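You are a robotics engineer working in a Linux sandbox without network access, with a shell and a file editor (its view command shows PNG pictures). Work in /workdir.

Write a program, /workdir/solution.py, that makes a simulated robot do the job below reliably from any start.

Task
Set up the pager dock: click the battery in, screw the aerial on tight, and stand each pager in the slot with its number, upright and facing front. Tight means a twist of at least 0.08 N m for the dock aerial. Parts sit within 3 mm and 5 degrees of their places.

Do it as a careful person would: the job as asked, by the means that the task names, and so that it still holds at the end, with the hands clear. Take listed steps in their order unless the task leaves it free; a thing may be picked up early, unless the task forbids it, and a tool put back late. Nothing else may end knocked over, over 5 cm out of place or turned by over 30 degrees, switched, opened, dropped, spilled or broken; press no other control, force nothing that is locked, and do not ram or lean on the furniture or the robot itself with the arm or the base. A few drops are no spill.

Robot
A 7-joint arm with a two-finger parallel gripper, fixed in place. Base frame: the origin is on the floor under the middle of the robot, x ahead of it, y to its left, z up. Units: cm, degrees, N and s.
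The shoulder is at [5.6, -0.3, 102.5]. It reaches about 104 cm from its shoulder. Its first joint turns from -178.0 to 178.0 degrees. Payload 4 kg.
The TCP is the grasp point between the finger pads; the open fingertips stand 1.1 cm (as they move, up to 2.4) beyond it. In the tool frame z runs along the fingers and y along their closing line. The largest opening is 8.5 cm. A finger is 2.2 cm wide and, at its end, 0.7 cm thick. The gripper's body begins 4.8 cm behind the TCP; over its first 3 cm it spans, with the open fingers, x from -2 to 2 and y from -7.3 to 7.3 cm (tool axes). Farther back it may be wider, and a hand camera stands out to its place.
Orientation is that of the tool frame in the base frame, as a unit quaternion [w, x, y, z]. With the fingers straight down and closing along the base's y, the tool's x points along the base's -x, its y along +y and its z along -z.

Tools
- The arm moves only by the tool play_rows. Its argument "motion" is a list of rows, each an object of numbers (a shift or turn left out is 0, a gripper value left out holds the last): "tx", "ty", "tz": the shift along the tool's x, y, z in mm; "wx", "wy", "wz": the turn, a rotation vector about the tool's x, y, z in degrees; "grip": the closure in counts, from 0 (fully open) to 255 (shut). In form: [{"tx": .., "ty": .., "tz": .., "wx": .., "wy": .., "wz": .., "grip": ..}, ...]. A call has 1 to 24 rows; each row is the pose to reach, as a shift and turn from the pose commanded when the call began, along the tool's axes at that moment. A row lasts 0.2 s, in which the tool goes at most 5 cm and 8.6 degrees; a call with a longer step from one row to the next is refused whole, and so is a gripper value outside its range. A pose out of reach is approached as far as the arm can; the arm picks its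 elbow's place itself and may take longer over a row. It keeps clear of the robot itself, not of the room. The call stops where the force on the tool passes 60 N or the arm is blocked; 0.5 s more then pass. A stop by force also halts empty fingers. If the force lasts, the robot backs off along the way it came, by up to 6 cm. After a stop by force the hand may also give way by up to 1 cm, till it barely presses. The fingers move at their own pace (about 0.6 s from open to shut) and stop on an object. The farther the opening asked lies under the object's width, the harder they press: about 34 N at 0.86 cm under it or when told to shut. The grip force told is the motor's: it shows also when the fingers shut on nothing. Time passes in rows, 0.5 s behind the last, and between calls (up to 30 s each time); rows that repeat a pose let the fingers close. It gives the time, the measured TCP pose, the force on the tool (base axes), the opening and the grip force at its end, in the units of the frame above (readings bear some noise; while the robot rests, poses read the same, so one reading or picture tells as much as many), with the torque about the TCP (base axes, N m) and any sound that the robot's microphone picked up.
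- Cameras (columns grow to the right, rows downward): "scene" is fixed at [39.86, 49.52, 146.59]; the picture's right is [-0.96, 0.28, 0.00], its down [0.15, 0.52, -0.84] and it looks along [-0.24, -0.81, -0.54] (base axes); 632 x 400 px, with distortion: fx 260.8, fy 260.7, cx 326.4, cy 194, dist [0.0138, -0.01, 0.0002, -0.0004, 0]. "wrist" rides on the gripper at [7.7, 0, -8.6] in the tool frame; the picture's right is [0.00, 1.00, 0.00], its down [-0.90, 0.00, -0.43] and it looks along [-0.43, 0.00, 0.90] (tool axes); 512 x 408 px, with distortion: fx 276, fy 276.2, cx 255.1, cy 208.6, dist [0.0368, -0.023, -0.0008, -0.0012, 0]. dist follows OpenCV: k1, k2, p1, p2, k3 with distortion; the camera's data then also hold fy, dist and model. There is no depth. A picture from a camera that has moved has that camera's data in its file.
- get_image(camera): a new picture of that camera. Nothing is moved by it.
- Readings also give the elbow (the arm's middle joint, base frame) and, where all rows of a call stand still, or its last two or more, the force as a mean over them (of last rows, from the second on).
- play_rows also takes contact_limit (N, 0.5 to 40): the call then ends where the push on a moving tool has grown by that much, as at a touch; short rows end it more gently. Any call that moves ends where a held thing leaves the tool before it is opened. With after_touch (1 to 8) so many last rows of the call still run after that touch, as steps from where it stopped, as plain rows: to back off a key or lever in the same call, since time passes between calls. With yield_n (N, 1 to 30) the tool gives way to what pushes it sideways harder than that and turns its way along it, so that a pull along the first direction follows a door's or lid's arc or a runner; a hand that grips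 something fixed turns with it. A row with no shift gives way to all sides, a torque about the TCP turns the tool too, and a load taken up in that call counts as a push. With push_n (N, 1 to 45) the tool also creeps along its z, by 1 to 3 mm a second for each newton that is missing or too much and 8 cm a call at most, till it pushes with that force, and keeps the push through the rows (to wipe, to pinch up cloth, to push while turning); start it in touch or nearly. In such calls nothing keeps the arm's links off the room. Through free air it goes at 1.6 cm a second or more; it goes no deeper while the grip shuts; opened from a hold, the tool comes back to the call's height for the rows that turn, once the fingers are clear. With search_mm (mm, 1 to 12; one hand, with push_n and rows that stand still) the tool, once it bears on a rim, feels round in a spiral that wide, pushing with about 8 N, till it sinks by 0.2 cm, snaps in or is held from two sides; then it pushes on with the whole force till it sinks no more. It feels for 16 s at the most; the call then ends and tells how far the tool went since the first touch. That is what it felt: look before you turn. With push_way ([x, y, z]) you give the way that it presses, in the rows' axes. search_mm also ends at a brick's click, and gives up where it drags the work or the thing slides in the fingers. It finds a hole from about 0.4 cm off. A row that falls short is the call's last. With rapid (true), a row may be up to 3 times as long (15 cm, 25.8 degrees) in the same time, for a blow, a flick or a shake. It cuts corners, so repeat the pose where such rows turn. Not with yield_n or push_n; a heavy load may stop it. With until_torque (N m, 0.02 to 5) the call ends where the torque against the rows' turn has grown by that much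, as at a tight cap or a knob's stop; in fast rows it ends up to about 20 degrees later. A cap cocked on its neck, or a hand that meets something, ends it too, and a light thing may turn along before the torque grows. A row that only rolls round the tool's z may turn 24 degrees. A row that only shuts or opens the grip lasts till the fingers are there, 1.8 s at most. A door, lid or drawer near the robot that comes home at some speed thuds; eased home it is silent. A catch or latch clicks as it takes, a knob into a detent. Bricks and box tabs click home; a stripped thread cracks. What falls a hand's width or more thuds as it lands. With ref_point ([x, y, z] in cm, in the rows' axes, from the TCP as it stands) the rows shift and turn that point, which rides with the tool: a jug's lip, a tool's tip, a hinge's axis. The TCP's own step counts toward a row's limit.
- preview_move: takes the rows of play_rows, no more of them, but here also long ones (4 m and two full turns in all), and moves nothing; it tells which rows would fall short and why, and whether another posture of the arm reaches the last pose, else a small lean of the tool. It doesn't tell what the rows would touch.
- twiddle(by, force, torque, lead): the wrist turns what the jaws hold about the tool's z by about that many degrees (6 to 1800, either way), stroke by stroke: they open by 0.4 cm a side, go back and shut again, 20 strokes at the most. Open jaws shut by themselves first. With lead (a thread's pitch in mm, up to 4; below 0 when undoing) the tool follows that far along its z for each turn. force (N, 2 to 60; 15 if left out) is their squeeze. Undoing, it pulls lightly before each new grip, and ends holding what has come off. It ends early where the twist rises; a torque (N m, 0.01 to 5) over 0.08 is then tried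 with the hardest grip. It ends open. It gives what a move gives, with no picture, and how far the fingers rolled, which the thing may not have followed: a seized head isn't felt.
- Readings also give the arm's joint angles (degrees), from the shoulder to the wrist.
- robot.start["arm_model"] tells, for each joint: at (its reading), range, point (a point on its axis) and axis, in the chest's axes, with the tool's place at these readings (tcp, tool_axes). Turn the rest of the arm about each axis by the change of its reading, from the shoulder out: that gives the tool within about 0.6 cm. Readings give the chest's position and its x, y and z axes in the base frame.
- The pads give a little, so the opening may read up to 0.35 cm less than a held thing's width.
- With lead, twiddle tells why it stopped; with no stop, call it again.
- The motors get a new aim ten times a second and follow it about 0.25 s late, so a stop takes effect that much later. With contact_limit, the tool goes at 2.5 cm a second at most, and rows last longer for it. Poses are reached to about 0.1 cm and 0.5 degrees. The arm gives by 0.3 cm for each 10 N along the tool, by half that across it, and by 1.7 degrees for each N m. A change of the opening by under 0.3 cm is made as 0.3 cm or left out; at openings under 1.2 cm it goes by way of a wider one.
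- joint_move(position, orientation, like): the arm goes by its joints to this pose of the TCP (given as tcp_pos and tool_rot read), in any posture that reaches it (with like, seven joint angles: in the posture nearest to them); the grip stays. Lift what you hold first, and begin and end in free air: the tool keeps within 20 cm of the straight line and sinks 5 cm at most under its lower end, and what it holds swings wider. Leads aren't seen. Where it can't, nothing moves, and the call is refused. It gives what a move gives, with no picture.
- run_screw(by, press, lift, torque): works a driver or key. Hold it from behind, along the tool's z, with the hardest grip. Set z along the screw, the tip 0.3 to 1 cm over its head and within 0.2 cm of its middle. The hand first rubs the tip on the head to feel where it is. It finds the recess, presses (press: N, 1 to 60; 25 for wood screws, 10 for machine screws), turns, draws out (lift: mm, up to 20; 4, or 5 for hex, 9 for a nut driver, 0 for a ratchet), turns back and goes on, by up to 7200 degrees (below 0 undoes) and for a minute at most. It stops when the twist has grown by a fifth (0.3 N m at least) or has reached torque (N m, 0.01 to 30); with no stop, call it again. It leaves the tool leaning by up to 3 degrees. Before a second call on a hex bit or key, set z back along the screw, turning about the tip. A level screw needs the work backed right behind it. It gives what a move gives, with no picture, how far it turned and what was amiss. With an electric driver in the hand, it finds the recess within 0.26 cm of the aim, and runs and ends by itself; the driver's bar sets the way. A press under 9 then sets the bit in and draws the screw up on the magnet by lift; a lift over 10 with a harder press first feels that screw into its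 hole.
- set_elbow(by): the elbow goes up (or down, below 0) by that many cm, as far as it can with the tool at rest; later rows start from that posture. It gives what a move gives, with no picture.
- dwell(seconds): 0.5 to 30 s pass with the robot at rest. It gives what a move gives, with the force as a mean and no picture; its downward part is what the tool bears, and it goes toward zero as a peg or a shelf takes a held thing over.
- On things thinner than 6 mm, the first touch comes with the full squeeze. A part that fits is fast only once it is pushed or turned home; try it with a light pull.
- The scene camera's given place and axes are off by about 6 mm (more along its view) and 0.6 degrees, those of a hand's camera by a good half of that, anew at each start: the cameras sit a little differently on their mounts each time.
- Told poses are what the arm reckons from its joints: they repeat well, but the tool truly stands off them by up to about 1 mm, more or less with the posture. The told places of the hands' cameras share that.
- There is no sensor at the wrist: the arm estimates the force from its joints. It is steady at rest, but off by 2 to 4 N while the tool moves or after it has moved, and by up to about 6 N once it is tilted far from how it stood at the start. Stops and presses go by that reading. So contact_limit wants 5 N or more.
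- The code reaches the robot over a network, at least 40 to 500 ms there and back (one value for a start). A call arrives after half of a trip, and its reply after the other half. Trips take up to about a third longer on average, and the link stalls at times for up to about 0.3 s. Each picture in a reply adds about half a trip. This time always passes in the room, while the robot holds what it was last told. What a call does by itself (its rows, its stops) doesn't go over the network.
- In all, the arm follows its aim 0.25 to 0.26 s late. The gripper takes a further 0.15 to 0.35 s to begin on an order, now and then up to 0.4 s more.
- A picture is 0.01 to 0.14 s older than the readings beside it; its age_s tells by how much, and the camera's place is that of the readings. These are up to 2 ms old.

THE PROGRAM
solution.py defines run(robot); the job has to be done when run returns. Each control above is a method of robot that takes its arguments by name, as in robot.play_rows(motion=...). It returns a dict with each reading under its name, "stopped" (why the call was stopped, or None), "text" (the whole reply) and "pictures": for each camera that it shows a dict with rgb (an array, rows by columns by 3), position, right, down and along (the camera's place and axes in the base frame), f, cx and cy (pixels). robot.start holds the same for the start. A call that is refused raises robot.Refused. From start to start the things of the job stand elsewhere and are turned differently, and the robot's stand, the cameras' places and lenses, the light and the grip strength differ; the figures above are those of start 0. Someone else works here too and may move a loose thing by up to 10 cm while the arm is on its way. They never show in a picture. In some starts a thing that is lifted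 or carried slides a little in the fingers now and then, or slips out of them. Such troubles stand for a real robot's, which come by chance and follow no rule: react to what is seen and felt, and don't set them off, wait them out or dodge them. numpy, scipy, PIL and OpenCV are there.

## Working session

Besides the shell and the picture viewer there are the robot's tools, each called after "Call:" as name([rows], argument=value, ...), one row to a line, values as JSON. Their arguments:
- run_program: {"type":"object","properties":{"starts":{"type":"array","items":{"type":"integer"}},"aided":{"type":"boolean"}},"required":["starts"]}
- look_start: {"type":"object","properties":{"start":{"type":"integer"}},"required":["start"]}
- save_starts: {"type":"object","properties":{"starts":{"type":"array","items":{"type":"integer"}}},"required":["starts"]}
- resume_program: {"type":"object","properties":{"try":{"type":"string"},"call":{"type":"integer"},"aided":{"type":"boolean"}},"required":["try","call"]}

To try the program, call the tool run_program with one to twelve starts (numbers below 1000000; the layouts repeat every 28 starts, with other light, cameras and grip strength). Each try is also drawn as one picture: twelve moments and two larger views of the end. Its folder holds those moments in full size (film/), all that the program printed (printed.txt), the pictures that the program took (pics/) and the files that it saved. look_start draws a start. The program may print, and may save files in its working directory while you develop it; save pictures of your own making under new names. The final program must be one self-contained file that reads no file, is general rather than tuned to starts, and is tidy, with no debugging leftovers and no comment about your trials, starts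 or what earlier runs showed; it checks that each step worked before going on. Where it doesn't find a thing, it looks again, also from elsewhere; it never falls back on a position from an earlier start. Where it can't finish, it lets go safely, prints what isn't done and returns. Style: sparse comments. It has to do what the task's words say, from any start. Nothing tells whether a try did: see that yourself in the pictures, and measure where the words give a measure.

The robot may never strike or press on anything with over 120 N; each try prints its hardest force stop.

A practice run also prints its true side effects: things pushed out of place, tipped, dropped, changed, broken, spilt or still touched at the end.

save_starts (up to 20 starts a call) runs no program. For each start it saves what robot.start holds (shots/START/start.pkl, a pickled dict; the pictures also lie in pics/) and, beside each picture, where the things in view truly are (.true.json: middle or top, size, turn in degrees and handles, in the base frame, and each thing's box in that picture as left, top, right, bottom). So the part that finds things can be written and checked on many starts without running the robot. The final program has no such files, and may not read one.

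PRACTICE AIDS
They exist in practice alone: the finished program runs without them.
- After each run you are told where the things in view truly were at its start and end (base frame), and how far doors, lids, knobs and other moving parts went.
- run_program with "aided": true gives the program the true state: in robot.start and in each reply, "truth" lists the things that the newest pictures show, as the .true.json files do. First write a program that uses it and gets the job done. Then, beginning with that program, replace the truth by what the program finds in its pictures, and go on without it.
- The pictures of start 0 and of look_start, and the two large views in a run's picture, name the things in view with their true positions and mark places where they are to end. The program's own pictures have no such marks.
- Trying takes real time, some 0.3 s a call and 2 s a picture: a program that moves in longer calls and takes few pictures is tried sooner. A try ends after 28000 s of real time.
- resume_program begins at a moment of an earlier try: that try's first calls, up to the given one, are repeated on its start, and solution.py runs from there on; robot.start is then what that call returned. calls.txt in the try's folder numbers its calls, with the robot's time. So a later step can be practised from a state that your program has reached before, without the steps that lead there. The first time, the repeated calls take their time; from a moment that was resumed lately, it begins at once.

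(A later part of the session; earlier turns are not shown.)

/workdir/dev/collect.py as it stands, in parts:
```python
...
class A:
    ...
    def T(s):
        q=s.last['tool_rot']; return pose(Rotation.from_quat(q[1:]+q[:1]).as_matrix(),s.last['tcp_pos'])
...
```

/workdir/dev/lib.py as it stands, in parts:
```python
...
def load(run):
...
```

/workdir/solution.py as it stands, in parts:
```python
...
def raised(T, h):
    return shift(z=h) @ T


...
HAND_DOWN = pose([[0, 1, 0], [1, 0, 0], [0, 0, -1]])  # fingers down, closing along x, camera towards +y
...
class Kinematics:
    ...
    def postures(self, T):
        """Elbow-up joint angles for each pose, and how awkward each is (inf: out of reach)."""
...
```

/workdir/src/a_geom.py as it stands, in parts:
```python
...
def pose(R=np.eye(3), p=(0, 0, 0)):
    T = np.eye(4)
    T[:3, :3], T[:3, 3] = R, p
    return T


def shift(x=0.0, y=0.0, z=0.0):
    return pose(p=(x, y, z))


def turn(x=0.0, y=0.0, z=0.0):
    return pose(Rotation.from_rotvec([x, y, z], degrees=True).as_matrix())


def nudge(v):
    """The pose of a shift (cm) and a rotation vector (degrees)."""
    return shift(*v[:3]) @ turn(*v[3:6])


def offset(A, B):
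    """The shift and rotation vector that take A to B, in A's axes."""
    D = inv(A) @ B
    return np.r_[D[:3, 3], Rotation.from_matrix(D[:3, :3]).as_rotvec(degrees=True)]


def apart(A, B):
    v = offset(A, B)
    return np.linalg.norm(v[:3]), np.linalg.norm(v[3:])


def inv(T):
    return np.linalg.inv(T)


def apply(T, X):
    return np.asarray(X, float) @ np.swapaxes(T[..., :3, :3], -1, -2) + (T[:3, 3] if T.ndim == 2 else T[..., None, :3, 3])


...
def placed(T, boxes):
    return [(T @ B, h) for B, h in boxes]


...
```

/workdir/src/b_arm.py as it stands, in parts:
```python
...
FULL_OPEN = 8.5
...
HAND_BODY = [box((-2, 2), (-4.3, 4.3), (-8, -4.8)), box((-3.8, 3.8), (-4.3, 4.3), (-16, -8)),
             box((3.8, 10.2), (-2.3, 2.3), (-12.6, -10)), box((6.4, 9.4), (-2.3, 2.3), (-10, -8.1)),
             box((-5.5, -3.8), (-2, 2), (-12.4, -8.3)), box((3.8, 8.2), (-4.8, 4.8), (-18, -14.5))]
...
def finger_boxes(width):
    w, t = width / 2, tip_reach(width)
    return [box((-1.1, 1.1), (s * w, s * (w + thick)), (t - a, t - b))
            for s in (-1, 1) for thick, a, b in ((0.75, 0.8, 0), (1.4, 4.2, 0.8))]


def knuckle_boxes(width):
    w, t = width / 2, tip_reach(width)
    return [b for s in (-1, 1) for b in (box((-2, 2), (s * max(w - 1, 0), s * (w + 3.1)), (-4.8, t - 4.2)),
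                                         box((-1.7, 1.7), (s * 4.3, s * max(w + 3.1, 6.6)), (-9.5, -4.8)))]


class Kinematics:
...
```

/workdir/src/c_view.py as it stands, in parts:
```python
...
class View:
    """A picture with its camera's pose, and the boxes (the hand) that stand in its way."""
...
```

View /workdir/start0/pics/000_scene.png

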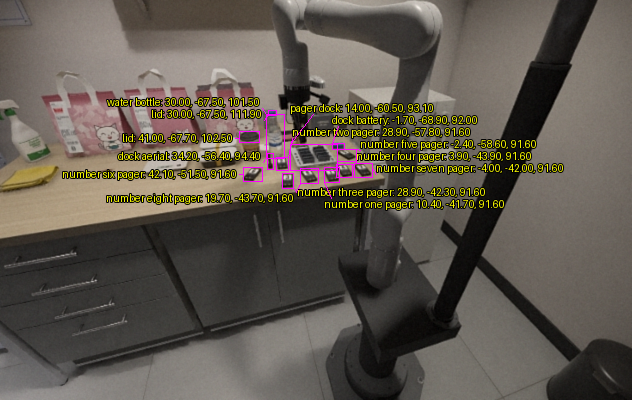

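```bash
cd /workdir && ls runs/006_start1 runs/006_start1/pics runs/006_start1/film; cat runs/006_start1/printed.txt | head -30; cat runs/006_start1/calls.txt | head -30; cat dev/mont.py; cat tab.py; cat shots/0/pics/*scene*.true.json | head -c 3000
```

```text
runs/006_start1:
calls.txt
film
film.png
pics
printed.txt
shots.pkl
solution.py

runs/006_start1/film:
00_0s.png
01_6s.png
02_6s.png
03_16s.png
04_29s.png
05_29s.png
06_39s.png
07_39s.png
08_47s.png
09_54s.png
10_54s.png
11_55s.png

runs/006_start1/pics:
000_scene.json
000_scene.png
000_wrist.json
000_wrist.png
003_wrist.json
003_wrist.png
005_wrist.json
005_wrist.png
008_wrist.json
008_wrist.png
011_wrist.json
011_wrist.png
014_wrist.json
014_wrist.png
016_wrist.json
016_wrist.png
019_wrist.json
019_wrist.png
021_wrist.json
021_wrist.png
024_wrist.json
024_wrist.png
t 6.3 want [-73. -11.   0.  85.  -1.  71.   2.] got [-69. -11.   2.  85.   0.  70.   0.] [ 0.04 -0.05  0.02 -0.01  0.15  0.19] None
t 9.6 want [-46.   5.   0.  92.  -0.  58.   1.] got [-45.   5.   1.  92.  -0.  58.   1.] [ 0.02 -0.04  0.07  0.09 -0.16  0.11] None
t 16.2 want [-25.  35.   0.  51.  26.  96. -92.] got [-25.  34.   1.  51.  25.  96. -92.] [ 0.03 -0.03  0.02  0.18  0.09 -0.03] None
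t 28.6 want [-60.  35.  12.  51. 148. -99. -84.] got [-58.  35.  17.  51. 145. -99. -82.] [-0.05 -0.02  0.   -0.15  0.06  0.01] None
t 39.4 want [-72.   6.   0.  87. -15.  59.  32.] got [-74.   6.  -2.  87. -15.  59.  31.] [ 0.04  0.01  0.03 -0.02  0.12  0.1 ] None
t 42.2 want [-82. -15.   0. 110. -21.  61.  43.] got [-77. -15.   4. 111. -19.  60.  41.] [-0.01  0.01 -0.01  0.02  0.22  0.11] None
no way [ 31.30260716 -25.60260716 105.91417617]
t 47.4 want [-26. -20.   0. 113.  11.  58. -23.] got [-26. -20.   0. 113.  12.  58. -23.] [-0.04 -0.07 -0.01 -0.02 -0.   -0.06] None
t 51.2 want [  9.  -3.   0. 100.  32.  64. -64.] got [  5.  -2.  -4. 100.  31.  64. -63.] [-0.01  0.    0.02  0.02 -0.1   0.06] None
t 54.4 want [-11.   5.   0.  85.  22.  62. -40.] got [ -6.   5.   6.  84.  21.  62. -39.] [-0.02 -0.    0.03 -0.05 -0.34 -0.01] None
1 6.3 s joint_move
2 6.9 s get_image
3 9.6 s joint_move
4 10.2 s get_image
5 16.2 s joint_move
6 16.7 s get_image
7 28.6 s joint_move
8 29.1 s get_image
9 39.4 s joint_move
10 39.9 s get_image
11 42.2 s joint_move
12 42.7 s get_image
13 47.4 s joint_move
14 47.8 s get_image
15 51.2 s joint_move
16 51.7 s get_image
17 54.4 s joint_move
18 54.9 s get_image
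import sys
from PIL import Image
out,cols,sc=sys.argv[1],int(sys.argv[2]),float(sys.argv[3]);fs=sys.argv[4:]
ims=[Image.open(f).convert('RGB') for f in fs]
w=int(max(i.width for i in ims)*sc);h=int(max(i.height for i in ims)*sc)
M=Image.new('RGB',(w*cols,h*((len(ims)+cols-1)//cols)))
for k,i in enumerate(ims): M.paste(i.resize((int(i.width*sc),int(i.height*sc)),Image.LANCZOS),((k%cols)*w,(k//cols)*h))
M.save(out)
import json,pickle,numpy as np,sys
from scipy.spatial.transform import Rotation as Ro
for s in range(0,28):
    th={}
    for c in ('scene','wrist'):
        for t in json.load(open(f'shots/{s}/pics/000_{c}.true.json'))['things']:
            th[t['name']]=t
    d=pickle.load(open(f'shots/{s}/start.pkl','rb'))
    w=d['pictures']['wrist'];q=d['tool_rot'];R=Ro.from_quat(q[1:]+q[:1]).as_matrix()
    dock=th.get('pager dock');a=th.get('dock aerial');b=th.get('dock battery');p=th.get('number one pager')
    print(s,'dock',dock and (dock['centre'][:2],dock.get('yaw')),'p1',p and (p['centre'][:2],p.get('yaw')),'aer',a and (a.get('tilt')),'bat',b and b.get('tilt'),'cam',np.round(R.T@(w['position']-d['tcp_pos']),1),np.round(R.T@w['along'],2),w['f'],w['rgb'].shape[:2], 'sf',d['pictures']['scene']['f'],d['pictures']['scene']['rgb'].shape[:2],'tilts',{t.get('tilt') for n,t in th.items() if 'number' in n})
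    if s>=19: print('     ',[(n.split()[1],t['centre'][:2],t.get('yaw')) for n,t in th.items() if 'number' in n or n.startswith('dock')])
{"time_s": 0.0, "things": [{"name": "number six pager", "centre": [42.1, -51.5, 91.6], "size": [4.5, 1.5, 9.2], "yaw": 153.0, "tilt": 90, "foot_top_z": [90.9, 92.4], "box": [243, 167, 262, 181]}, {"name": "number three pager", "centre": [28.9, -42.3, 91.6], "size": [4.5, 1.5, 9.2], "yaw": 170.0, "tilt": 90, "foot_top_z": [90.9, 92.4], "box": [282, 173, 293, 188]}, {"name": "number eight pager", "centre": [19.7, -43.7, 91.6], "size": [4.5, 1.5, 9.2], "yaw": -173.0, "tilt": 90, "foot_top_z": [90.9, 92.4], "box": [300, 168, 318, 183]}, {"name": "number one pager", "centre": [10.4, -41.7, 91.6], "size": [4.5, 1.5, 9.2], "yaw": 178.0, "tilt": 90, "foot_top_z": [90.9, 92.4], "box": [324, 167, 339, 182]}, {"name": "number four pager", "centre": [3.9, -43.9, 91.6], "size": [4.5, 1.5, 9.2], "yaw": 179.0, "tilt": 90, "foot_top_z": [90.9, 92.4], "box": [336, 164, 352, 177]}, {"name": "number seven pager", "centre": [-4.0, -42.0, 91.6], "size": [4.5, 1.5, 9.2], "yaw": -180.0, "tilt": 90, "foot_top_z": [90.9, 92.4], "box": [354, 163, 372, 177]}, {"name": "number two pager", "centre": [28.9, -57.8, 91.6], "size": [4.5, 1.5, 9.2], "yaw": 177.0, "tilt": 90, "foot_top_z": [90.9, 92.4], "box": [276, 157, 288, 170]}, {"name": "number five pager", "centre": [-2.4, -58.6, 91.6], "size": [4.5, 1.5, 9.2], "yaw": -161.0, "tilt": 90, "foot_top_z": [90.9, 92.4], "box": [337, 149, 356, 161]}, {"name": "dock battery", "centre": [-1.7, -68.9, 92.0], "size": [5.5, 3.5, 2.2], "yaw": 171.0, "tilt": 0, "foot_top_z": [90.9, 93.1], "box": [332, 143, 344, 149]}, {"name": "dock aerial", "centre": [34.2, -56.4, 94.4], "size": [2.2, 2.2, 7.0], "yaw": 175.0, "tilt": 0, "foot_top_z":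 [90.9, 97.9], "box": [267, 153, 273, 169]}, {"name": "lid", "centre": [30.0, -67.5, 111.9], "size": [3.2, 3.2, 1.3], "yaw": 180.0, "tilt": 0, "foot_top_z": [111.2, 112.5], "box": [268, 110, 276, 115]}, {"name": "pager dock", "centre": [14.0, -60.5, 93.1], "size": [18.0, 20.0, 4.4], "yaw": 180.0, "tilt": 0, "foot_top_z": [90.9, 95.3], "box": [290, 144, 337, 170]}, {"name": "water bottle", "centre": [30.0, -67.5, 101.5], "size": [6.4, 6.4, 21.3], "yaw": 180.0, "tilt": 0, "foot_top_z": [90.9, 112.2], "box": [266, 114, 284, 158]}, {"name": "lid", "centre": [41.0, -67.7, 102.5], "size": [9.5, 9.7, 1.6], "yaw": 180.0, "tilt": 0, "foot_top_z": [101.6, 103.3], "handles": [[41.0, -72.2, 102.1]], "box": [239, 131, 259, 142]}]}
```

```bash
cd /workdir && python dev/mont.py /tmp/a.png 3 1.0 runs/006_start1/pics/0{03,05,08,14,16,19,21,24,00}_wrist.png
```

```text
(no output)
```

View /tmp/a.png

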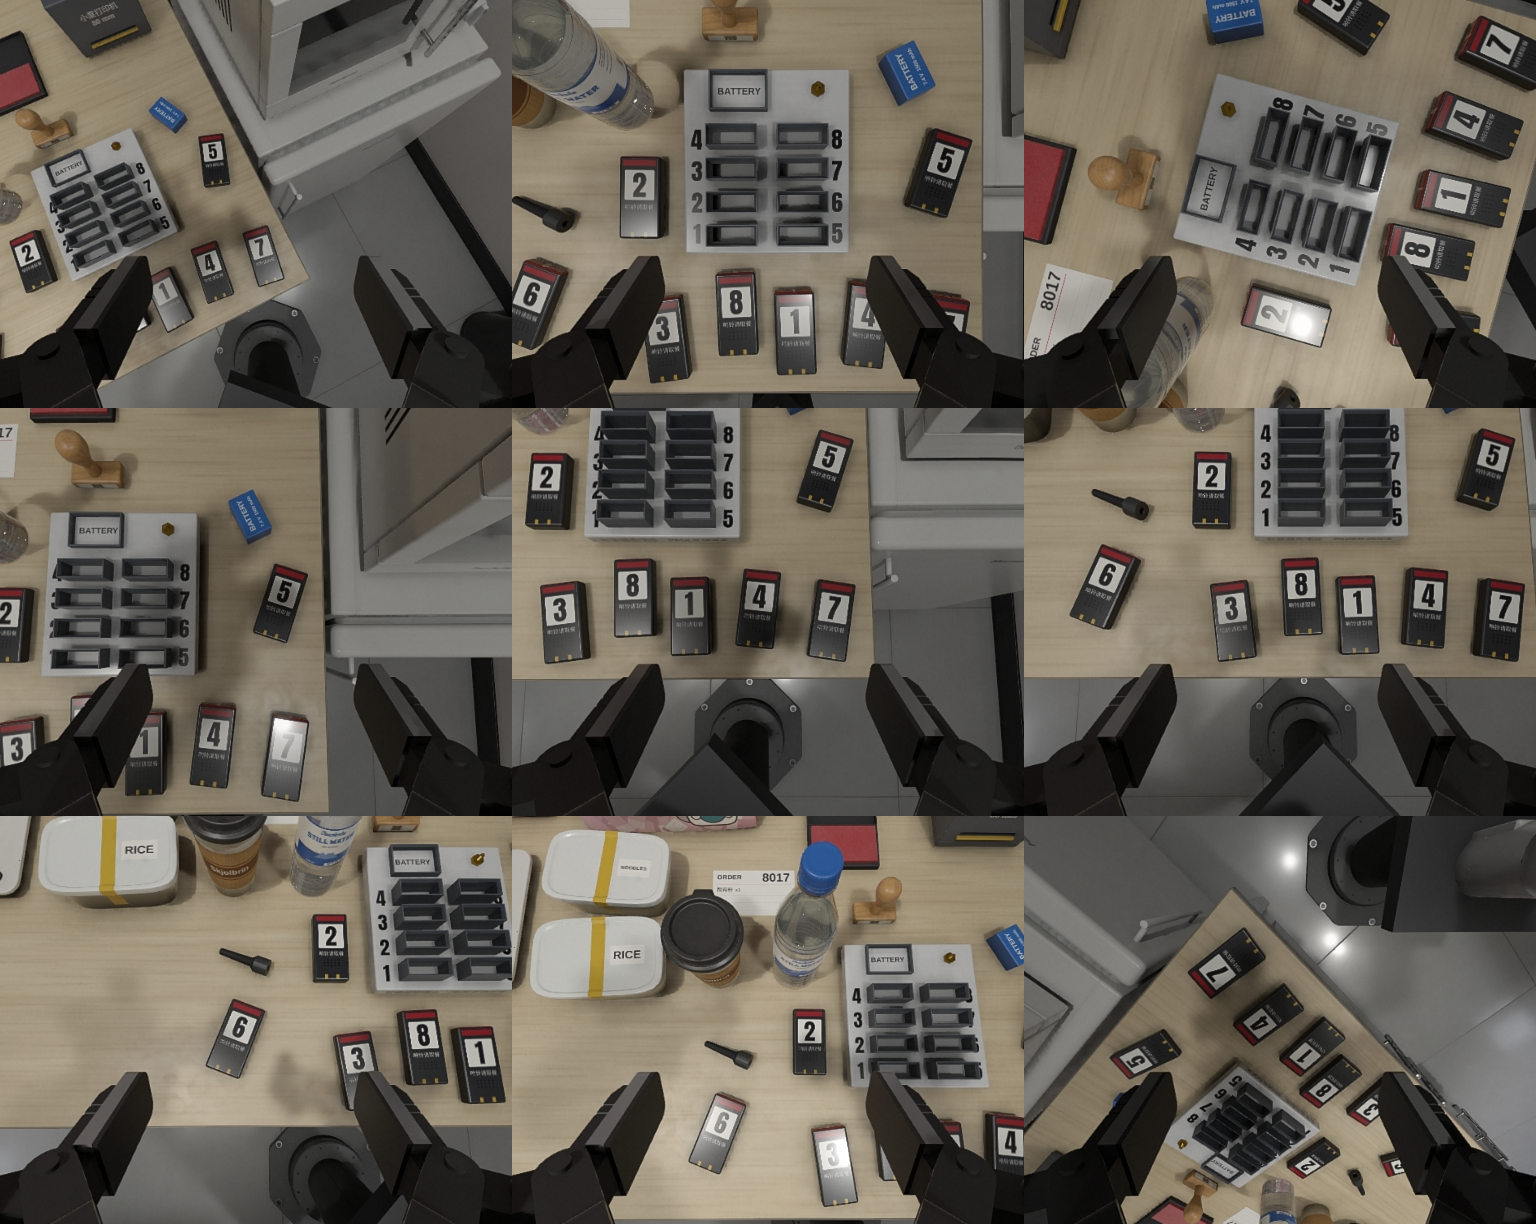

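```bash
cd /workdir && cat > src/f_robot.py <<'EOF'
# ---------------------------------------------------------------- the robot's controls

def between(A, B, s):
    v = offset(A, B)
    return A @ nudge(v * s)


def route_poses(route, step, swing):
    """Poses along straight legs, at most step (cm) and swing (degrees) apart, without the first."""
    out = []
    for A, B in zip(route, route[1:]):
        d, a = apart(A, B)
        n = max(1, int(np.ceil(max(d / step, a / swing) - 1e-6)))
        out += [between(A, B, (k + 1) / n) for k in range(n)]
    return out


class Arm:
    def __init__(self, robot):
        self.robot, self.kin, self.mount = robot, Kinematics(robot.start), np.eye(4)
        self.note(robot.start)
        self.lens = inv(self.T) @ View(robot.start["pictures"]["wrist"]).told

    def note(self, reply):
        w, x, y, z = reply["tool_rot"]
        self.T = pose(Rotation.from_quat([x, y, z, w]).as_matrix(), reply["tcp_pos"])
        self.q, self.width, self.reply = np.array(reply["joint angles"]), reply["width"], reply
        return reply

    def look(self):
        picture = self.robot.get_image(camera="wrist")["pictures"]["wrist"]
        view = View(picture, self.mount)
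        self.T = view.tool = view.told @ inv(self.lens)
        hand = finger_boxes(self.width) + knuckle_boxes(self.width) + HAND_BODY[:1]
        view.blockers = placed(self.T, [(B, h + 0.25) for B, h in hand])
        return view

    def rows(self, poses):
        keys = ("tx", "ty", "tz", "wx", "wy", "wz")
        return [dict(zip(keys, (offset(self.T, P) * [10, 10, 10, 1, 1, 1]).tolist())) for P in poses]

    def glide(self, *route, step=2.0, swing=6.0, **options):
        """Goes along straight legs; tells whether the last pose was reached."""
        poses = route_poses([self.T, *route], step, swing)
        for k in range(0, len(poses), 24):
            piece = poses[k:k + 24]
            self.note(self.robot.play_rows(motion=self.rows(piece), **options))
            d, a = apart(self.T, piece[-1])
            if self.reply["stopped"] or d > 0.5 or a > 2:
                return False
        return True

    def grip(self, width):
        counts = int(round(np.clip(255 * (1 - width / FULL_OPEN), 0, 255)))
        self.note(self.robot.play_rows(motion=[{"grip": counts}]))

    def swing_to(self, T, like):
        x, y, z, w = Rotation.from_matrix(T[:3, :3]).as_quat()
        try:
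            self.note(self.robot.joint_move(position=T[:3, 3].tolist(), orientation=[w, x, y, z], like=like.tolist()))
        except self.robot.Refused:
            return False
        return not self.reply["stopped"]


EOF
cat > dev/stands.py <<'EOF'
exec(open('/workdir/dev/lib.py').read())
import json
def truth_of(s):
    th={}
    for c in ('scene','wrist'):
        for t in json.load(open(f'/workdir/shots/{s}/pics/000_{c}.true.json'))['things']: th[t['name']]=t
    return th
if __name__=='__main__':
  for s in range(28):
    th=truth_of(s); st=pickle.load(open(f'/workdir/shots/{s}/start.pkl','rb')); d=th.get('pager dock')
    if not d: print(s,'no dock');continue
    D=shift(*d['centre'][:2],90.9)@turn(z=d['yaw']); k=Kinematics(st)
    print(s,d['yaw'],'sh',np.round(apply(inv(D),k.shoulder)),'tcp',np.round(apply(inv(D),st['tcp_pos'])),'q1,7',st['joint angles'][0],st['joint angles'][6],'wrist',np.round(k.wrist[2],1))
EOF
python dev/stands.py
```

```text
0 180.0 sh [  8. -60.  12.] tcp [-11. -33.  25.] q1,7 -53.9 -124.8 wrist -31.0
1 -135.0 sh [  0. -56.  12.] tcp [ 16. -25.  27.] q1,7 -48.5 -104.8 wrist -31.0
2 180.0 sh [  9. -65.  12.] tcp [ 19. -28.  22.] q1,7 -88.3 -68.8 wrist -31.0
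3 -135.0 sh [  5. -56.  12.] tcp [-18. -24.  22.] q1,7 22.4 -161.1 wrist -31.0
4 no dock
5 -180.0 sh [ 14. -61.  12.] tcp [ 16. -23.  22.] q1,7 -94.7 -84.3 wrist -31.0
6 -135.0 sh [  0. -56.  12.] tcp [-13. -27.  25.] q1,7 -14.6 -159.1 wrist -31.0
7 -135.0 sh [ 10. -56.  12.] tcp [  4. -19.  25.] q1,7 -21.5 -140.0 wrist -31.0
8 180.0 sh [ 13. -60.  12.] tcp [ -5. -31.  22.] q1,7 -57.7 -120.7 wrist -31.0
9 180.0 sh [ 14. -60.  12.] tcp [  8. -25.  22.] q1,7 -81.9 -98.1 wrist -31.0
10 no dock
11 no dock
12 no dock
13 -135.0 sh [  5. -56.  12.] tcp [ 11. -23.  31.] q1,7 -34.9 -121.8 wrist -31.0
14 180.0 sh [ 13. -55.  12.] tcp [  0. -23.  27.] q1,7 -48.6 -109.1 wrist -31.0
15 -135.0 sh [  5. -56.  12.] tcp [ 19. -24.  25.] q1,7 -69.9 -110.1 wrist -31.0
16 -135.0 sh [  5. -56.  12.] tcp [ -6. -17.  22.] q1,7 -10.5 -144.0 wrist -31.0
17 no dock
18 no dock
19 180.0 sh [ 14. -61.  12.] tcp [ 30. -25.  22.] q1,7 -98.9 -59.3 wrist -31.0
20 -135.0 sh [  5. -56.  12.] tcp [-15. -21.  22.] q1,7 1.3 -158.7 wrist -30.9
21 no dock
22 180.0 sh [ 19. -60.  12.] tcp [  7. -27.  22.] q1,7 -72.7 -107.3 wrist -30.9
23 -135.0 sh [  0. -61.  12.] tcp [-25. -29.  22.] q1,7 20.3 -163.0 wrist -31.0
24 no dock
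25 -135.0 sh [  5. -52.  12.] tcp [-11. -23.  25.] q1,7 -130.0 -126.9 wrist -31.0
26 -135.0 sh [ 10. -61.  12.] tcp [ 23. -29.  22.] q1,7 -67.4 -112.6 wrist -31.0
27 -135.0 sh [  0. -61.  12.] tcp [  3. -28.  22.] q1,7 -49.0 -129.8 wrist -31.0
```

```bash
cd /workdir && cat > /tmp/s.py <<'EOF'
__name__='x'
exec(open('/workdir/dev/stands.py').read())
for s in (4,10,11,12,17,18,21,24):
    th=truth_of(s); st=pickle.load(open(f'/workdir/shots/{s}/start.pkl','rb'))
    print(s,st['tcp_pos'],np.round(Kinematics(st).shoulder),[(n.replace('number ','').replace(' pager',''),t['centre'][:2],t.get('yaw')) for n,t in th.items()][:9])
EOF
python /tmp/s.py; python dev/mont.py /tmp/a.png 4 0.6 $(for s in 4 10 11 12 17 18 21 24; do echo shots/$s/pics/000_scene.png shots/$s/pics/000_wrist.png; done)
```

```text
4 [34.83, -14.26, 118.37] [  6.  -1. 102.] [('six', [44.8, -43.5], 177.0), ('three', [36.1, -43.7], 173.0), ('eight', [28.2, -43.3], -177.0), ('one', [20.6, -42.5], 174.0), ('four', [13.8, -42.6], -177.0), ('seven', [3.6, -41.5], -173.0), ('two', [38.8, -55.6], 179.0), ('five', [7.8, -64.1], -176.0), ('dock battery', [16.6, -77.8], 170.0)]
10 [13.08, 35.23, 120.13] [  7.  -0. 102.] [('six', [33.4, 54.2], -80.0), ('three', [31.5, 45.8], -110.0), ('eight', [32.3, 34.0], -79.0), ('one', [31.2, 26.2], -92.0), ('four', [30.9, 17.3], -88.0), ('seven', [30.6, 9.9], -86.0), ('two', [47.5, 44.9], -91.0), ('five', [48.9, 11.0], -93.0), ('dock battery', [67.7, 17.4], 93.0)]
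11 [43.31, 15.49, 116.85] [  6.  -1. 102.] [('six', [55.6, -0.5], -161.0), ('three', [45.4, -7.4], -156.0), ('eight', [39.3, -12.4], -130.0), ('one', [32.8, -18.0], -136.0), ('four', [29.0, -25.2], -134.0), ('seven', [23.3, -30.1], -128.0), ('two', [55.0, -14.3], -142.0), ('five', [32.6, -37.5], -138.0), ('dock battery', [40.9, -43.4], -120.0)]
12 [37.58, 2.37, 120.97] [  6.   0. 102.] [('six', [56.0, -11.6], -146.0), ('three', [39.9, -13.6], -121.0), ('eight', [33.9, -18.0], -136.0), ('one', [28.4, -25.6], -147.0), ('four', [20.6, -30.3], -129.0), ('seven', [16.2, -38.5], -124.0), ('two', [50.4, -23.2], -141.0), ('five', [26.5, -46.8], -127.0), ('dock battery', [40.0, -53.8], 76.0)]
17 [37.39, 4.41, 113.33] [  6.   0. 102.] [('six', [53.8, -14.5], -120.0), ('three', [43.3, -21.4], -141.0), ('eight', [40.6, -28.2], -132.0), ('one', [34.5, -31.9], -138.0), ('four', [29.7, -36.4], -137.0), ('seven', [23.8, -44.1], -135.0), ('two', [53.7, -29.1], -136.0), ('five', [38.9, -52.8], -129.0), ('dock battery', [43.9, -60.9], -155.0)]
18 [37.51, 3.1, 120.24] [  6.   0. 102.] [('six', [53.8, -11.3], -132.0), ('three', [48.3, -17.0], -126.0), ('eight', [44.4, -25.3], -133.0), ('one', [37.6, -28.4], -131.0), ('four', [32.0, -33.7], -116.0), ('seven', [26.8, -40.5], -139.0), ('two', [60.7, -26.8], -117.0), ('five', [39.6, -47.0], -130.0), ('dock battery', [43.9, -55.9], -103.0)]
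21 [13.92, -34.92, 118.52] [  6.  -0. 102.] [('six', [58.6, -13.0], -143.0), ('three', [53.2, -21.0], -163.0), ('eight', [47.5, -27.1], -135.0), ('one', [41.3, -32.3], -144.0), ('four', [35.6, -37.8], -132.0), ('seven', [30.3, -44.6], -114.0), ('two', [62.6, -30.0], -145.0), ('five', [38.9, -52.9], -141.0), ('dock battery', [49.8, -57.2], -148.0)]
24 [5.15, -37.26, 116.8] [  5.  -0. 102.] [('six', [48.2, -13.8], -125.0), ('three', [42.4, -18.1], -133.0), ('eight', [37.4, -24.0], -125.0), ('one', [30.6, -27.0], -135.0), ('four', [24.7, -33.1], -140.0), ('seven', [20.2, -39.7], -140.0), ('two', [52.2, -26.1], -136.0), ('five', [29.9, -48.2], -147.0), ('dock battery', [35.9, -57.1], -154.0)]
```

View /tmp/a.png

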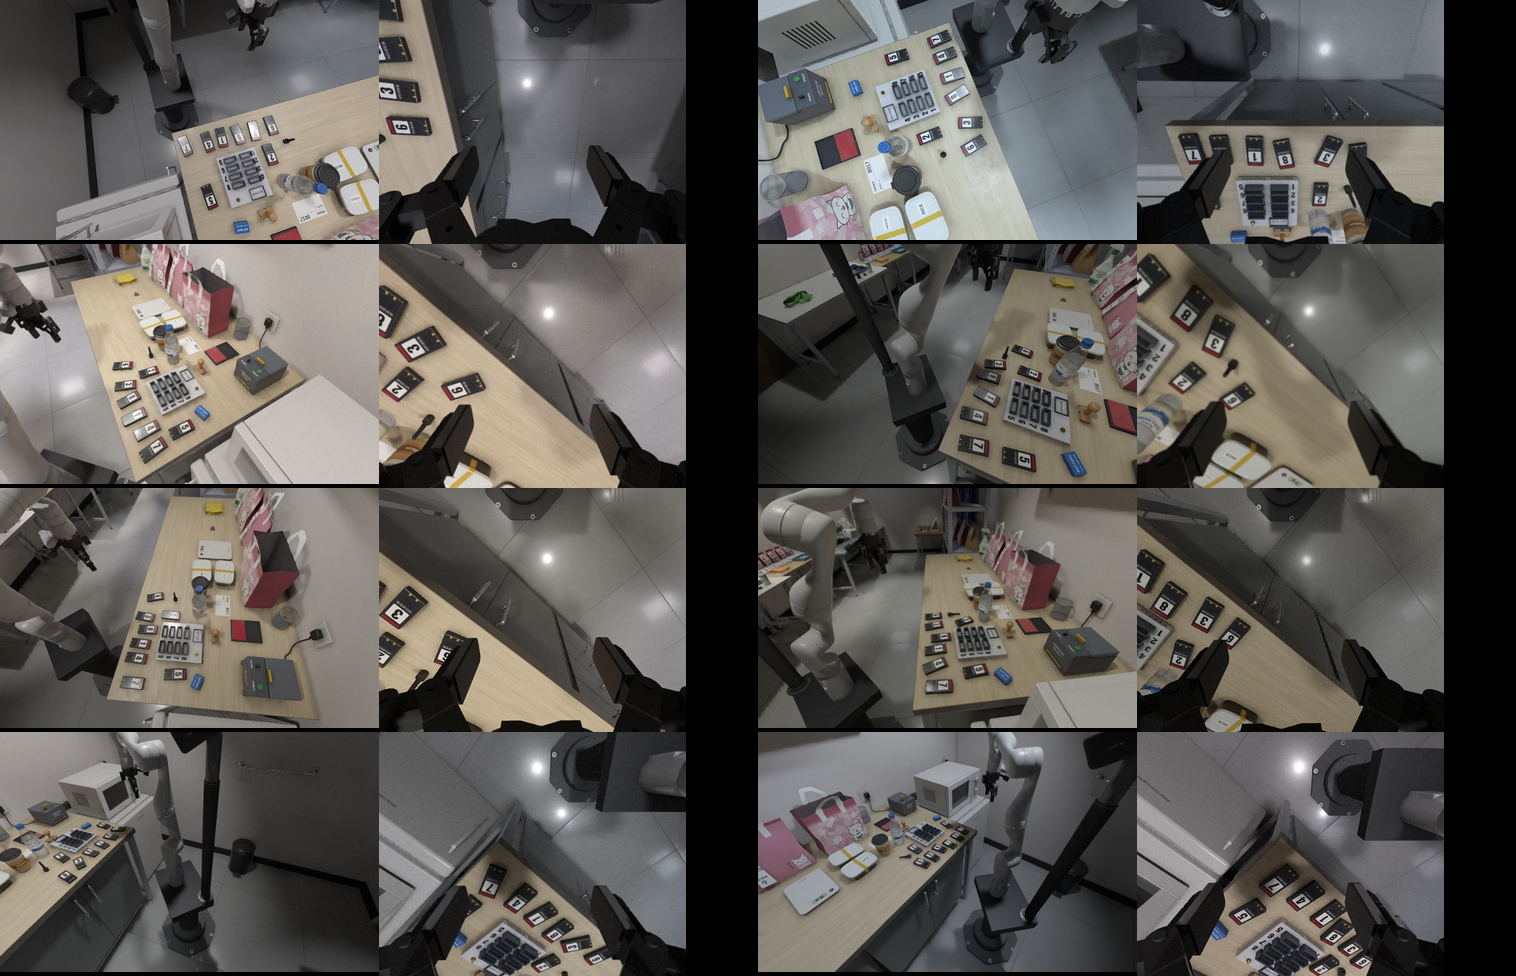

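```bash
cd /workdir && cat > dev/x1.py <<'EOF'
def run(robot):
    a=Arm(robot)
    D={11:shift(47.6,-28.6,90.9)@turn(z=-135),10:shift(49.5,29.5,90.9)@turn(z=-90)}[11 if a.T[0,3]>30 else 10]
    def H(x,y,z,lean,yaw=0): return D@shift(x,y,z)@turn(z=yaw)@turn(x=lean)@HAND_DOWN
    for c in (30,60,90,150,180,210,230,255,200,100,0):
        a.note(robot.play_rows(motion=[{'grip':c}])); print(c,a.width,a.reply['gripper_force'],end='; ')
    print()
    print(a.glide(raised(a.T,8)),a.q)
    T=H(0,-14,30,10)
    r=robot.preview_move(motion=a.rows([T])); print({k:v for k,v in r.items() if k!='pictures'})
    mid=between(a.T,T,.5)
    r=robot.preview_move(motion=a.rows([mid@turn(z=180),T])); print(r['text'])
    q,c=a.kin.postures(T); i=np.argmin(c[0]); print('like',np.round(q[0,i]),a.swing_to(T,q[0,i]),a.q,a.reply['t'])
    for name,T in (('look',H(0,-11,31,25)),('look2',H(0,-16,30,40)),('pick',H(3,-14,14,-30)),('back',H(-3.6,-2,18,60)),('pick',H(12,-14,14,-30)),('front',H(3.6,-8,18,55)),('pick',H(12,-14,14,-30)),('front',H(3.6,-8,18,65)),('pick',H(-5,-14,14,-30))):
        r=robot.preview_move(motion=a.rows([T])); 
        q,c=a.kin.postures(T); i=np.argmin(c[0])
        ok=a.glide(T); print(name,ok,a.reply['t'],a.q,'mine',np.round(q[0,i]),round(c[0,i],1),'|',r['text'][:150])
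    print(a.reply['text'])
EOF
cat src/[a-z]_*.py dev/x1.py > solution.py
```

```text
(no output)
```

Call:
run_program(starts=[11,10], aided=true)

```text
start 11: the program ran to its end; ended at 61 s after 33 calls; force stops 0; side effects: none; picture: runs/007_start11/film.png
truly, at the start (base frame, cm): number six pager middle [55.6, -0.5, 91.6], turned -161.0 degrees; number three pager middle [45.4, -7.4, 91.6], turned -156.0 degrees; number eight pager middle [39.3, -12.4, 91.6], turned -130.0 degrees; number one pager middle [32.8, -18.0, 91.6], turned -136.0 degrees; number four pager middle [29.0, -25.2, 91.6], turned -134.0 degrees; number seven pager middle [23.3, -30.1, 91.6], turned -128.0 degrees; number two pager middle [55.0, -14.3, 91.6], turned -142.0 degrees; number five pager middle [32.6, -37.5, 91.6], turned -138.0 degrees; dock battery middle [40.9, -43.4, 92.0], turned -120.0 degrees; dock aerial middle [65.2, -11.0, 94.4], turned -153.0 degrees; lid middle [65.4, -23.0, 111.9], turned -135.0 degrees
truly, at the end (base frame, cm): number six pager middle [55.6, -0.5, 91.6], turned -161.0 degrees; number three pager middle [45.4, -7.4, 91.6], turned -156.0 degrees; number eight pager middle [39.3, -12.4, 91.6], turned -130.0 degrees; number one pager middle [32.8, -18.0, 91.6], turned -136.0 degrees; number four pager middle [29.0, -25.2, 91.6], turned -134.0 degrees; number seven pager middle [23.3, -30.1, 91.6], turned -128.0 degrees; number two pager middle [55.0, -14.3, 91.6], turned -142.0 degrees; number five pager middle [32.6, -37.5, 91.6], turned -138.0 degrees; dock battery middle [40.9, -43.4, 92.0], turned -120.0 degrees; pager dock middle [49.1, -29.3, 93.1], turned -135.0 degrees; water bottle middle [65.4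, -23.0, 101.5], turned -135.0 degrees; lid middle [65.4, -23.0, 111.9], turned -135.0 degrees; lid middle [73.3, -15.3, 102.5], turned -135.0 degrees; rubber stamp middle [62.9, -37.5, 94.8], turned -135.0 degrees; takeaway cup middle [73.2, -15.2, 96.5], turned -135.0 degrees; order card middle [78.5, -27.6, 90.9], turned -135.0 degrees
truly, parts that move: microwave door turns from 0 (shut) to 100 (open) degrees: 0 at the start, 0 to 0 on the way, 0 at the end
ze': [4.5, 1.5, 9.2], 'yaw': -128.0, 'tilt': 90, 'foot_top_z': [90.9, 92.4]}, {'name': 'number two pager', 'centre': [55.0, -14.3, 91.6], 'size': [4.5, 1.5, 9.2], 'yaw': -142.0, 'tilt': 90, 'foot_top_z': [90.9, 92.4]}, {'name': 'number five pager', 'centre': [32.6, -37.5, 91.6], 'size': [4.5, 1.5, 9.2], 'yaw': -138.0, 'tilt': 90, 'foot_top_z': [90.9, 92.4]}, {'name': 'dock battery', 'centre': [40.9, -43.4, 92.0], 'size': [5.5, 3.5, 2.2], 'yaw': -120.0, 'tilt': 0, 'foot_top_z': [90.9, 93.1]}, {'name': 'dock aerial', 'centre': [65.2, -11.0, 94.4], 'size': [2.2, 2.2, 7.0], 'yaw': -153.0, 'tilt': 0, 'foot_top_z': [90.9, 97.9]}]}
would fall short: row 2 (row 2: joint 6, 7 at its end (1 is at the shoulder); short by 8.1 cm and 115.0 degrees; another posture of the arm reaches the last pose)
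like [-28.   1.   0.  76.   3.  93. -16.] True [-25.1   1.2   3.5  76.3   2.7  93.  -16.1] 24.6
look True 26.0 [-23.7  -5.1   1.3  84.8   8.9  76.8 -20.4] mine [-25.  -5.   0.  85.   8.  77. -20.] 0.1 | every row is in reach
look2 True 27.6 [-26.4 -20.9  -7.5 105.6  15.9  59.4 -30.1] mine [-12. -21.   0. 106.  24.  62. -38.] 0.2 | every row is in reach
pick True 30.8 [-33.6  29.9   8.   73.6  -5.7 106.8  -3.9] mine [-38.  30.   0.  74.  -4. 106.  -7.] 0.3 | every row is in reach
back True 35.6 [ -18.1    0.5   -4.4  129.1  101.1   27.2 -119.5] mine [-14.   0.   0. 129. -79. -27.  60.] 0.5 | every row is in reach
pick True 40.6 [-38.4  29.4  17.   74.9  -3.3 106.1  10.5] mine [-48.  29.   0.  74.   2. 106.   3.] 0.3 | every row is in reach
front True 46.0 [-72.5 -15.6 -34.3 134.2  -2.7   4.5  -7.5] mine [-11. -13.  12. 136.  79.  20. -89.] 1.0 | every row is in reach
pick True 50.0 [-62.6  31.9 -25.1  73.5   9.5 107.2  -7.2] mine [-48.  29.   0.  74.   2. 106.   3.] 0.3 | every row is in reach
front True 56.4 [-138.4   17.7 -125.6  143.9  118.4   41.6 -125.9] mine [ -23.  -11.    0.  145.  129.   26. -142.] inf | every row is in reach
pick True 60.8 [-59.   46.5 -66.3  68.4  19.8 109.9 -48.2] mine [-30.  32.   0.  70.  -8. 107. -16.] 0.4 | every row is in reach
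t: 60.8
tcp_pos: [41.3, -15.17, 104.93]
tool_rot: [-0.099, 0.892, -0.371, -0.238]
wrist_force: [1.3, -1.7, 0.8]
torque: [0.07, 0.13, -0.01]
width: 8.48
gripper_force: 0.0
joint angles: [-59.0, 46.5, -66.3, 68.4, 19.8, 109.9, -48.2]
elbow: [20.68, -26.29, 131.89]
joints allow a turn about the tool's z of: [150.0, -240.0]
chest position: [0.0, -0.01, 102.47]
chest axes: [[1.0, 0.0, 0.0], [0.0, 1.0, 0.0], [0.0, 0.0, 1.0]]

start 10: the program ran to its end; ended at 52 s after 33 calls; force stops 0; side effects: none; picture: runs/007_start10/film.png
truly, at the start (base frame, cm): number six pager middle [33.4, 54.2, 91.6], turned -80.0 degrees; number three pager middle [31.5, 45.8, 91.6], turned -110.0 degrees; number eight pager middle [32.3, 34.0, 91.6], turned -79.0 degrees; number one pager middle [31.2, 26.2, 91.6], turned -92.0 degrees; number four pager middle [30.9, 17.3, 91.6], turned -88.0 degrees; number seven pager middle [30.6, 9.9, 91.6], turned -86.0 degrees; number two pager middle [47.5, 44.9, 91.6], turned -91.0 degrees; number five pager middle [48.9, 11.0, 91.6], turned -93.0 degrees; dock battery middle [67.7, 17.4, 92.0], turned 93.0 degrees; dock aerial middle [45.1, 53.2, 94.4], turned -96.0 degrees
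truly, at the end (base frame, cm): number six pager middle [33.4, 54.2, 91.6], turned -80.0 degrees; number three pager middle [31.5, 45.8, 91.6], turned -110.0 degrees; number eight pager middle [32.3, 34.0, 91.6], turned -79.0 degrees; number one pager middle [31.2, 26.2, 91.6], turned -92.0 degrees; number four pager middle [30.9, 17.3, 91.6], turned -88.0 degrees; number seven pager middle [30.6, 9.9, 91.6], turned -86.0 degrees; number two pager middle [47.5, 44.9, 91.6], turned -91.0 degrees; number five pager middle [48.9, 11.0, 91.6], turned -93.0 degrees; dock aerial middle [45.1, 53.2, 94.4], turned -96.0 degrees; pager dock middle [50.5, 29.0, 93.1], turned -90.0 degrees; water bottle middle [57.5, 45.0, 101.5], turned -90.0 degrees; lid middle [57.5, 45.0, 111.9], turned -90.0 degrees; lid middle [57.7, 56.0, 102.5], turned -90.0 degrees; takeaway cup middle [57.5, 56.0, 96.5], turned -90.0 degrees; rubber stamp middle [66.0, 33.0, 94.8], turned -90.0 degrees; order card middle [70.0, 51.0, 90.9], turned -90.0 degrees
truly, parts that move: microwave door turns from 0 (shut) to 100 (open) degrees: 0 at the start, 0 to 0 on the way, 0 at the end
': [4.5, 1.5, 9.2], 'yaw': -88.0, 'tilt': 90, 'foot_top_z': [90.9, 92.4]}, {'name': 'number seven pager', 'centre': [30.6, 9.9, 91.6], 'size': [4.5, 1.5, 9.2], 'yaw': -86.0, 'tilt': 90, 'foot_top_z': [90.9, 92.4]}, {'name': 'number two pager', 'centre': [47.5, 44.9, 91.6], 'size': [4.5, 1.5, 9.2], 'yaw': -91.0, 'tilt': 90, 'foot_top_z': [90.9, 92.4]}, {'name': 'number five pager', 'centre': [48.9, 11.0, 91.6], 'size': [4.5, 1.5, 9.2], 'yaw': -93.0, 'tilt': 90, 'foot_top_z': [90.9, 92.4]}, {'name': 'dock battery', 'centre': [67.7, 17.4, 92.0], 'size': [5.5, 3.5, 2.2], 'yaw': 93.0, 'tilt': 0, 'foot_top_z': [90.9, 93.1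]}, {'name': 'dock aerial', 'centre': [45.1, 53.2, 94.4], 'size': [2.2, 2.2, 7.0], 'yaw': -96.0, 'tilt': 0, 'foot_top_z': [90.9, 97.9]}]}
every row is in reach
like [ 51.  10.   0.  66.   8.  97. -49.] True [ 51.9  10.4   2.   65.7   7.3  97.5 -48.5] 22.8
look True 24.3 [ 56.8   5.8   0.3  73.9  20.6  85.8 -55.3] mine [ 56.   6.   0.  74.  21.  86. -55.] 0.1 | every row is in reach
look2 True 25.6 [ 66.8  -1.   -8.4  90.9  38.9  80.8 -78.7] mine [ 75.  -1.   0.  91.  39.  81. -79.] 0.3 | every row is in reach
pick True 28.7 [ 33.   30.7   4.7  72.1 -16.5 103.8 -29. ] mine [ 30.  31.   0.  72. -15. 103. -30.] 0.1 | every row is in reach
back True 32.5 [  75.5   15.2   11.8  111.7   74.5   51.3 -114.5] mine [  66.   15.    0.  111.   76.   54. -116.] 0.5 | every row is in reach
pick True 36.4 [ 30.   25.4  14.2  81.4 -14.5 102.9 -15.3] mine [ 21.  25.   0.  81. -11. 102. -21.] 0.1 | every row is in reach
front True 40.1 [  63.1    2.9   -5.5  121.4   68.    55.3 -110.1] mine [  68.    3.    0.  122.   68.   55. -111.] 0.5 | every row is in reach
pick True 43.8 [ 30.6  25.3  14.7  81.5 -14.3 102.6 -15. ] mine [ 21.  25.   0.  81. -11. 102. -21.] 0.1 | every row is in reach
front True 47.7 [  65.8    6.7   -8.6  128.2   82.3   62.3 -129.2] mine [  74.    7.    0.  129.   82.   61. -130.] 0.5 | every row is in reach
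pick True 51.6 [ 34.9  37.4  -5.2  60.6 -15.8 105.1 -40.7] mine [ 37.  37.   0.  60. -18. 106. -39.] 0.3 | every row is in reach
t: 51.6
tcp_pos: [35.54, 34.47, 104.84]
tool_rot: [0.0, 0.967, 0.0, -0.255]
wrist_force: [1.1, 0.2, 0.5]
torque: [0.11, -0.1, 0.02]
width: 8.47
gripper_force: 0.1
joint angles: [34.9, 37.4, -5.2, 60.6, -15.8, 105.1, -40.7]
elbow: [27.21, 14.12, 135.98]
joints allow a turn about the tool's z of: [150.0, -260.0]
chest position: [-0.01, -0.01, 102.48]
chest axes: [[1.0, 0.0, 0.0], [0.0, 1.0, 0.0], [0.0, 0.0, 1.0]]
```

```bash
cd /workdir && head -3 runs/007_start11/printed.txt | cut -c1-700; cat runs/007_start11/calls.txt | head -16 | tr '\n' ';'
```

```text
30 7.52 0.0; 60 6.52 0.0; 90 5.53 0.0; 150 3.53 0.1; 180 2.52 0.0; 210 1.51 0.0; 230 0.85 0.0; 255 0.0 30.4; 200 1.8 0.0; 100 5.2 0.0; 0 8.48 0.0; 
True [  1.7  19.3 -37.6  48.8  12.8 114.9 147.9]
{'stopped': None, 'text': 'would fall short: row 1 (row 1: joint 6, 7 at its end (1 is at the shoulder); short by 26.2 cm and 102.0 degrees; another posture of the arm reaches the last pose)', 'would fall short': 'row 1 (row 1: joint 6, 7 at its end (1 is at the shoulder); short by 26.2 cm and 102.0 degrees; another posture of the arm reaches the last pose)', 'truth': [{'name': 'number six pager', 'centre': [55.6, -0.5, 91.6], 'size': [4.5, 1.5, 9.2], 'yaw': -161.0, 'tilt': 90, 'foot_top_z': [90.9, 92.4]}, {'name': 'number three pager', 'centre': [45.4, -7.4, 91.6], 'size': [4.5, 1.5, 9.2], 'yaw': -156.0, 'tilt': 90, 'foot_top_z': [90.9, 92.4]}, {'name': 'number eight pager', 'centre': [39.3
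1 1.0 s play_rows;2 2.3 s play_rows;3 3.6 s play_rows;4 5.2 s play_rows;5 6.4 s play_rows;6 7.7 s play_rows;7 8.8 s play_rows;8 9.9 s play_rows;9 11.1 s play_rows;10 12.4 s play_rows;11 13.7 s play_rows;12 15.2 s play_rows;13 15.3 s preview_move;14 15.5 s preview_move;15 24.6 s joint_move;16 24.8 s preview_move;
```

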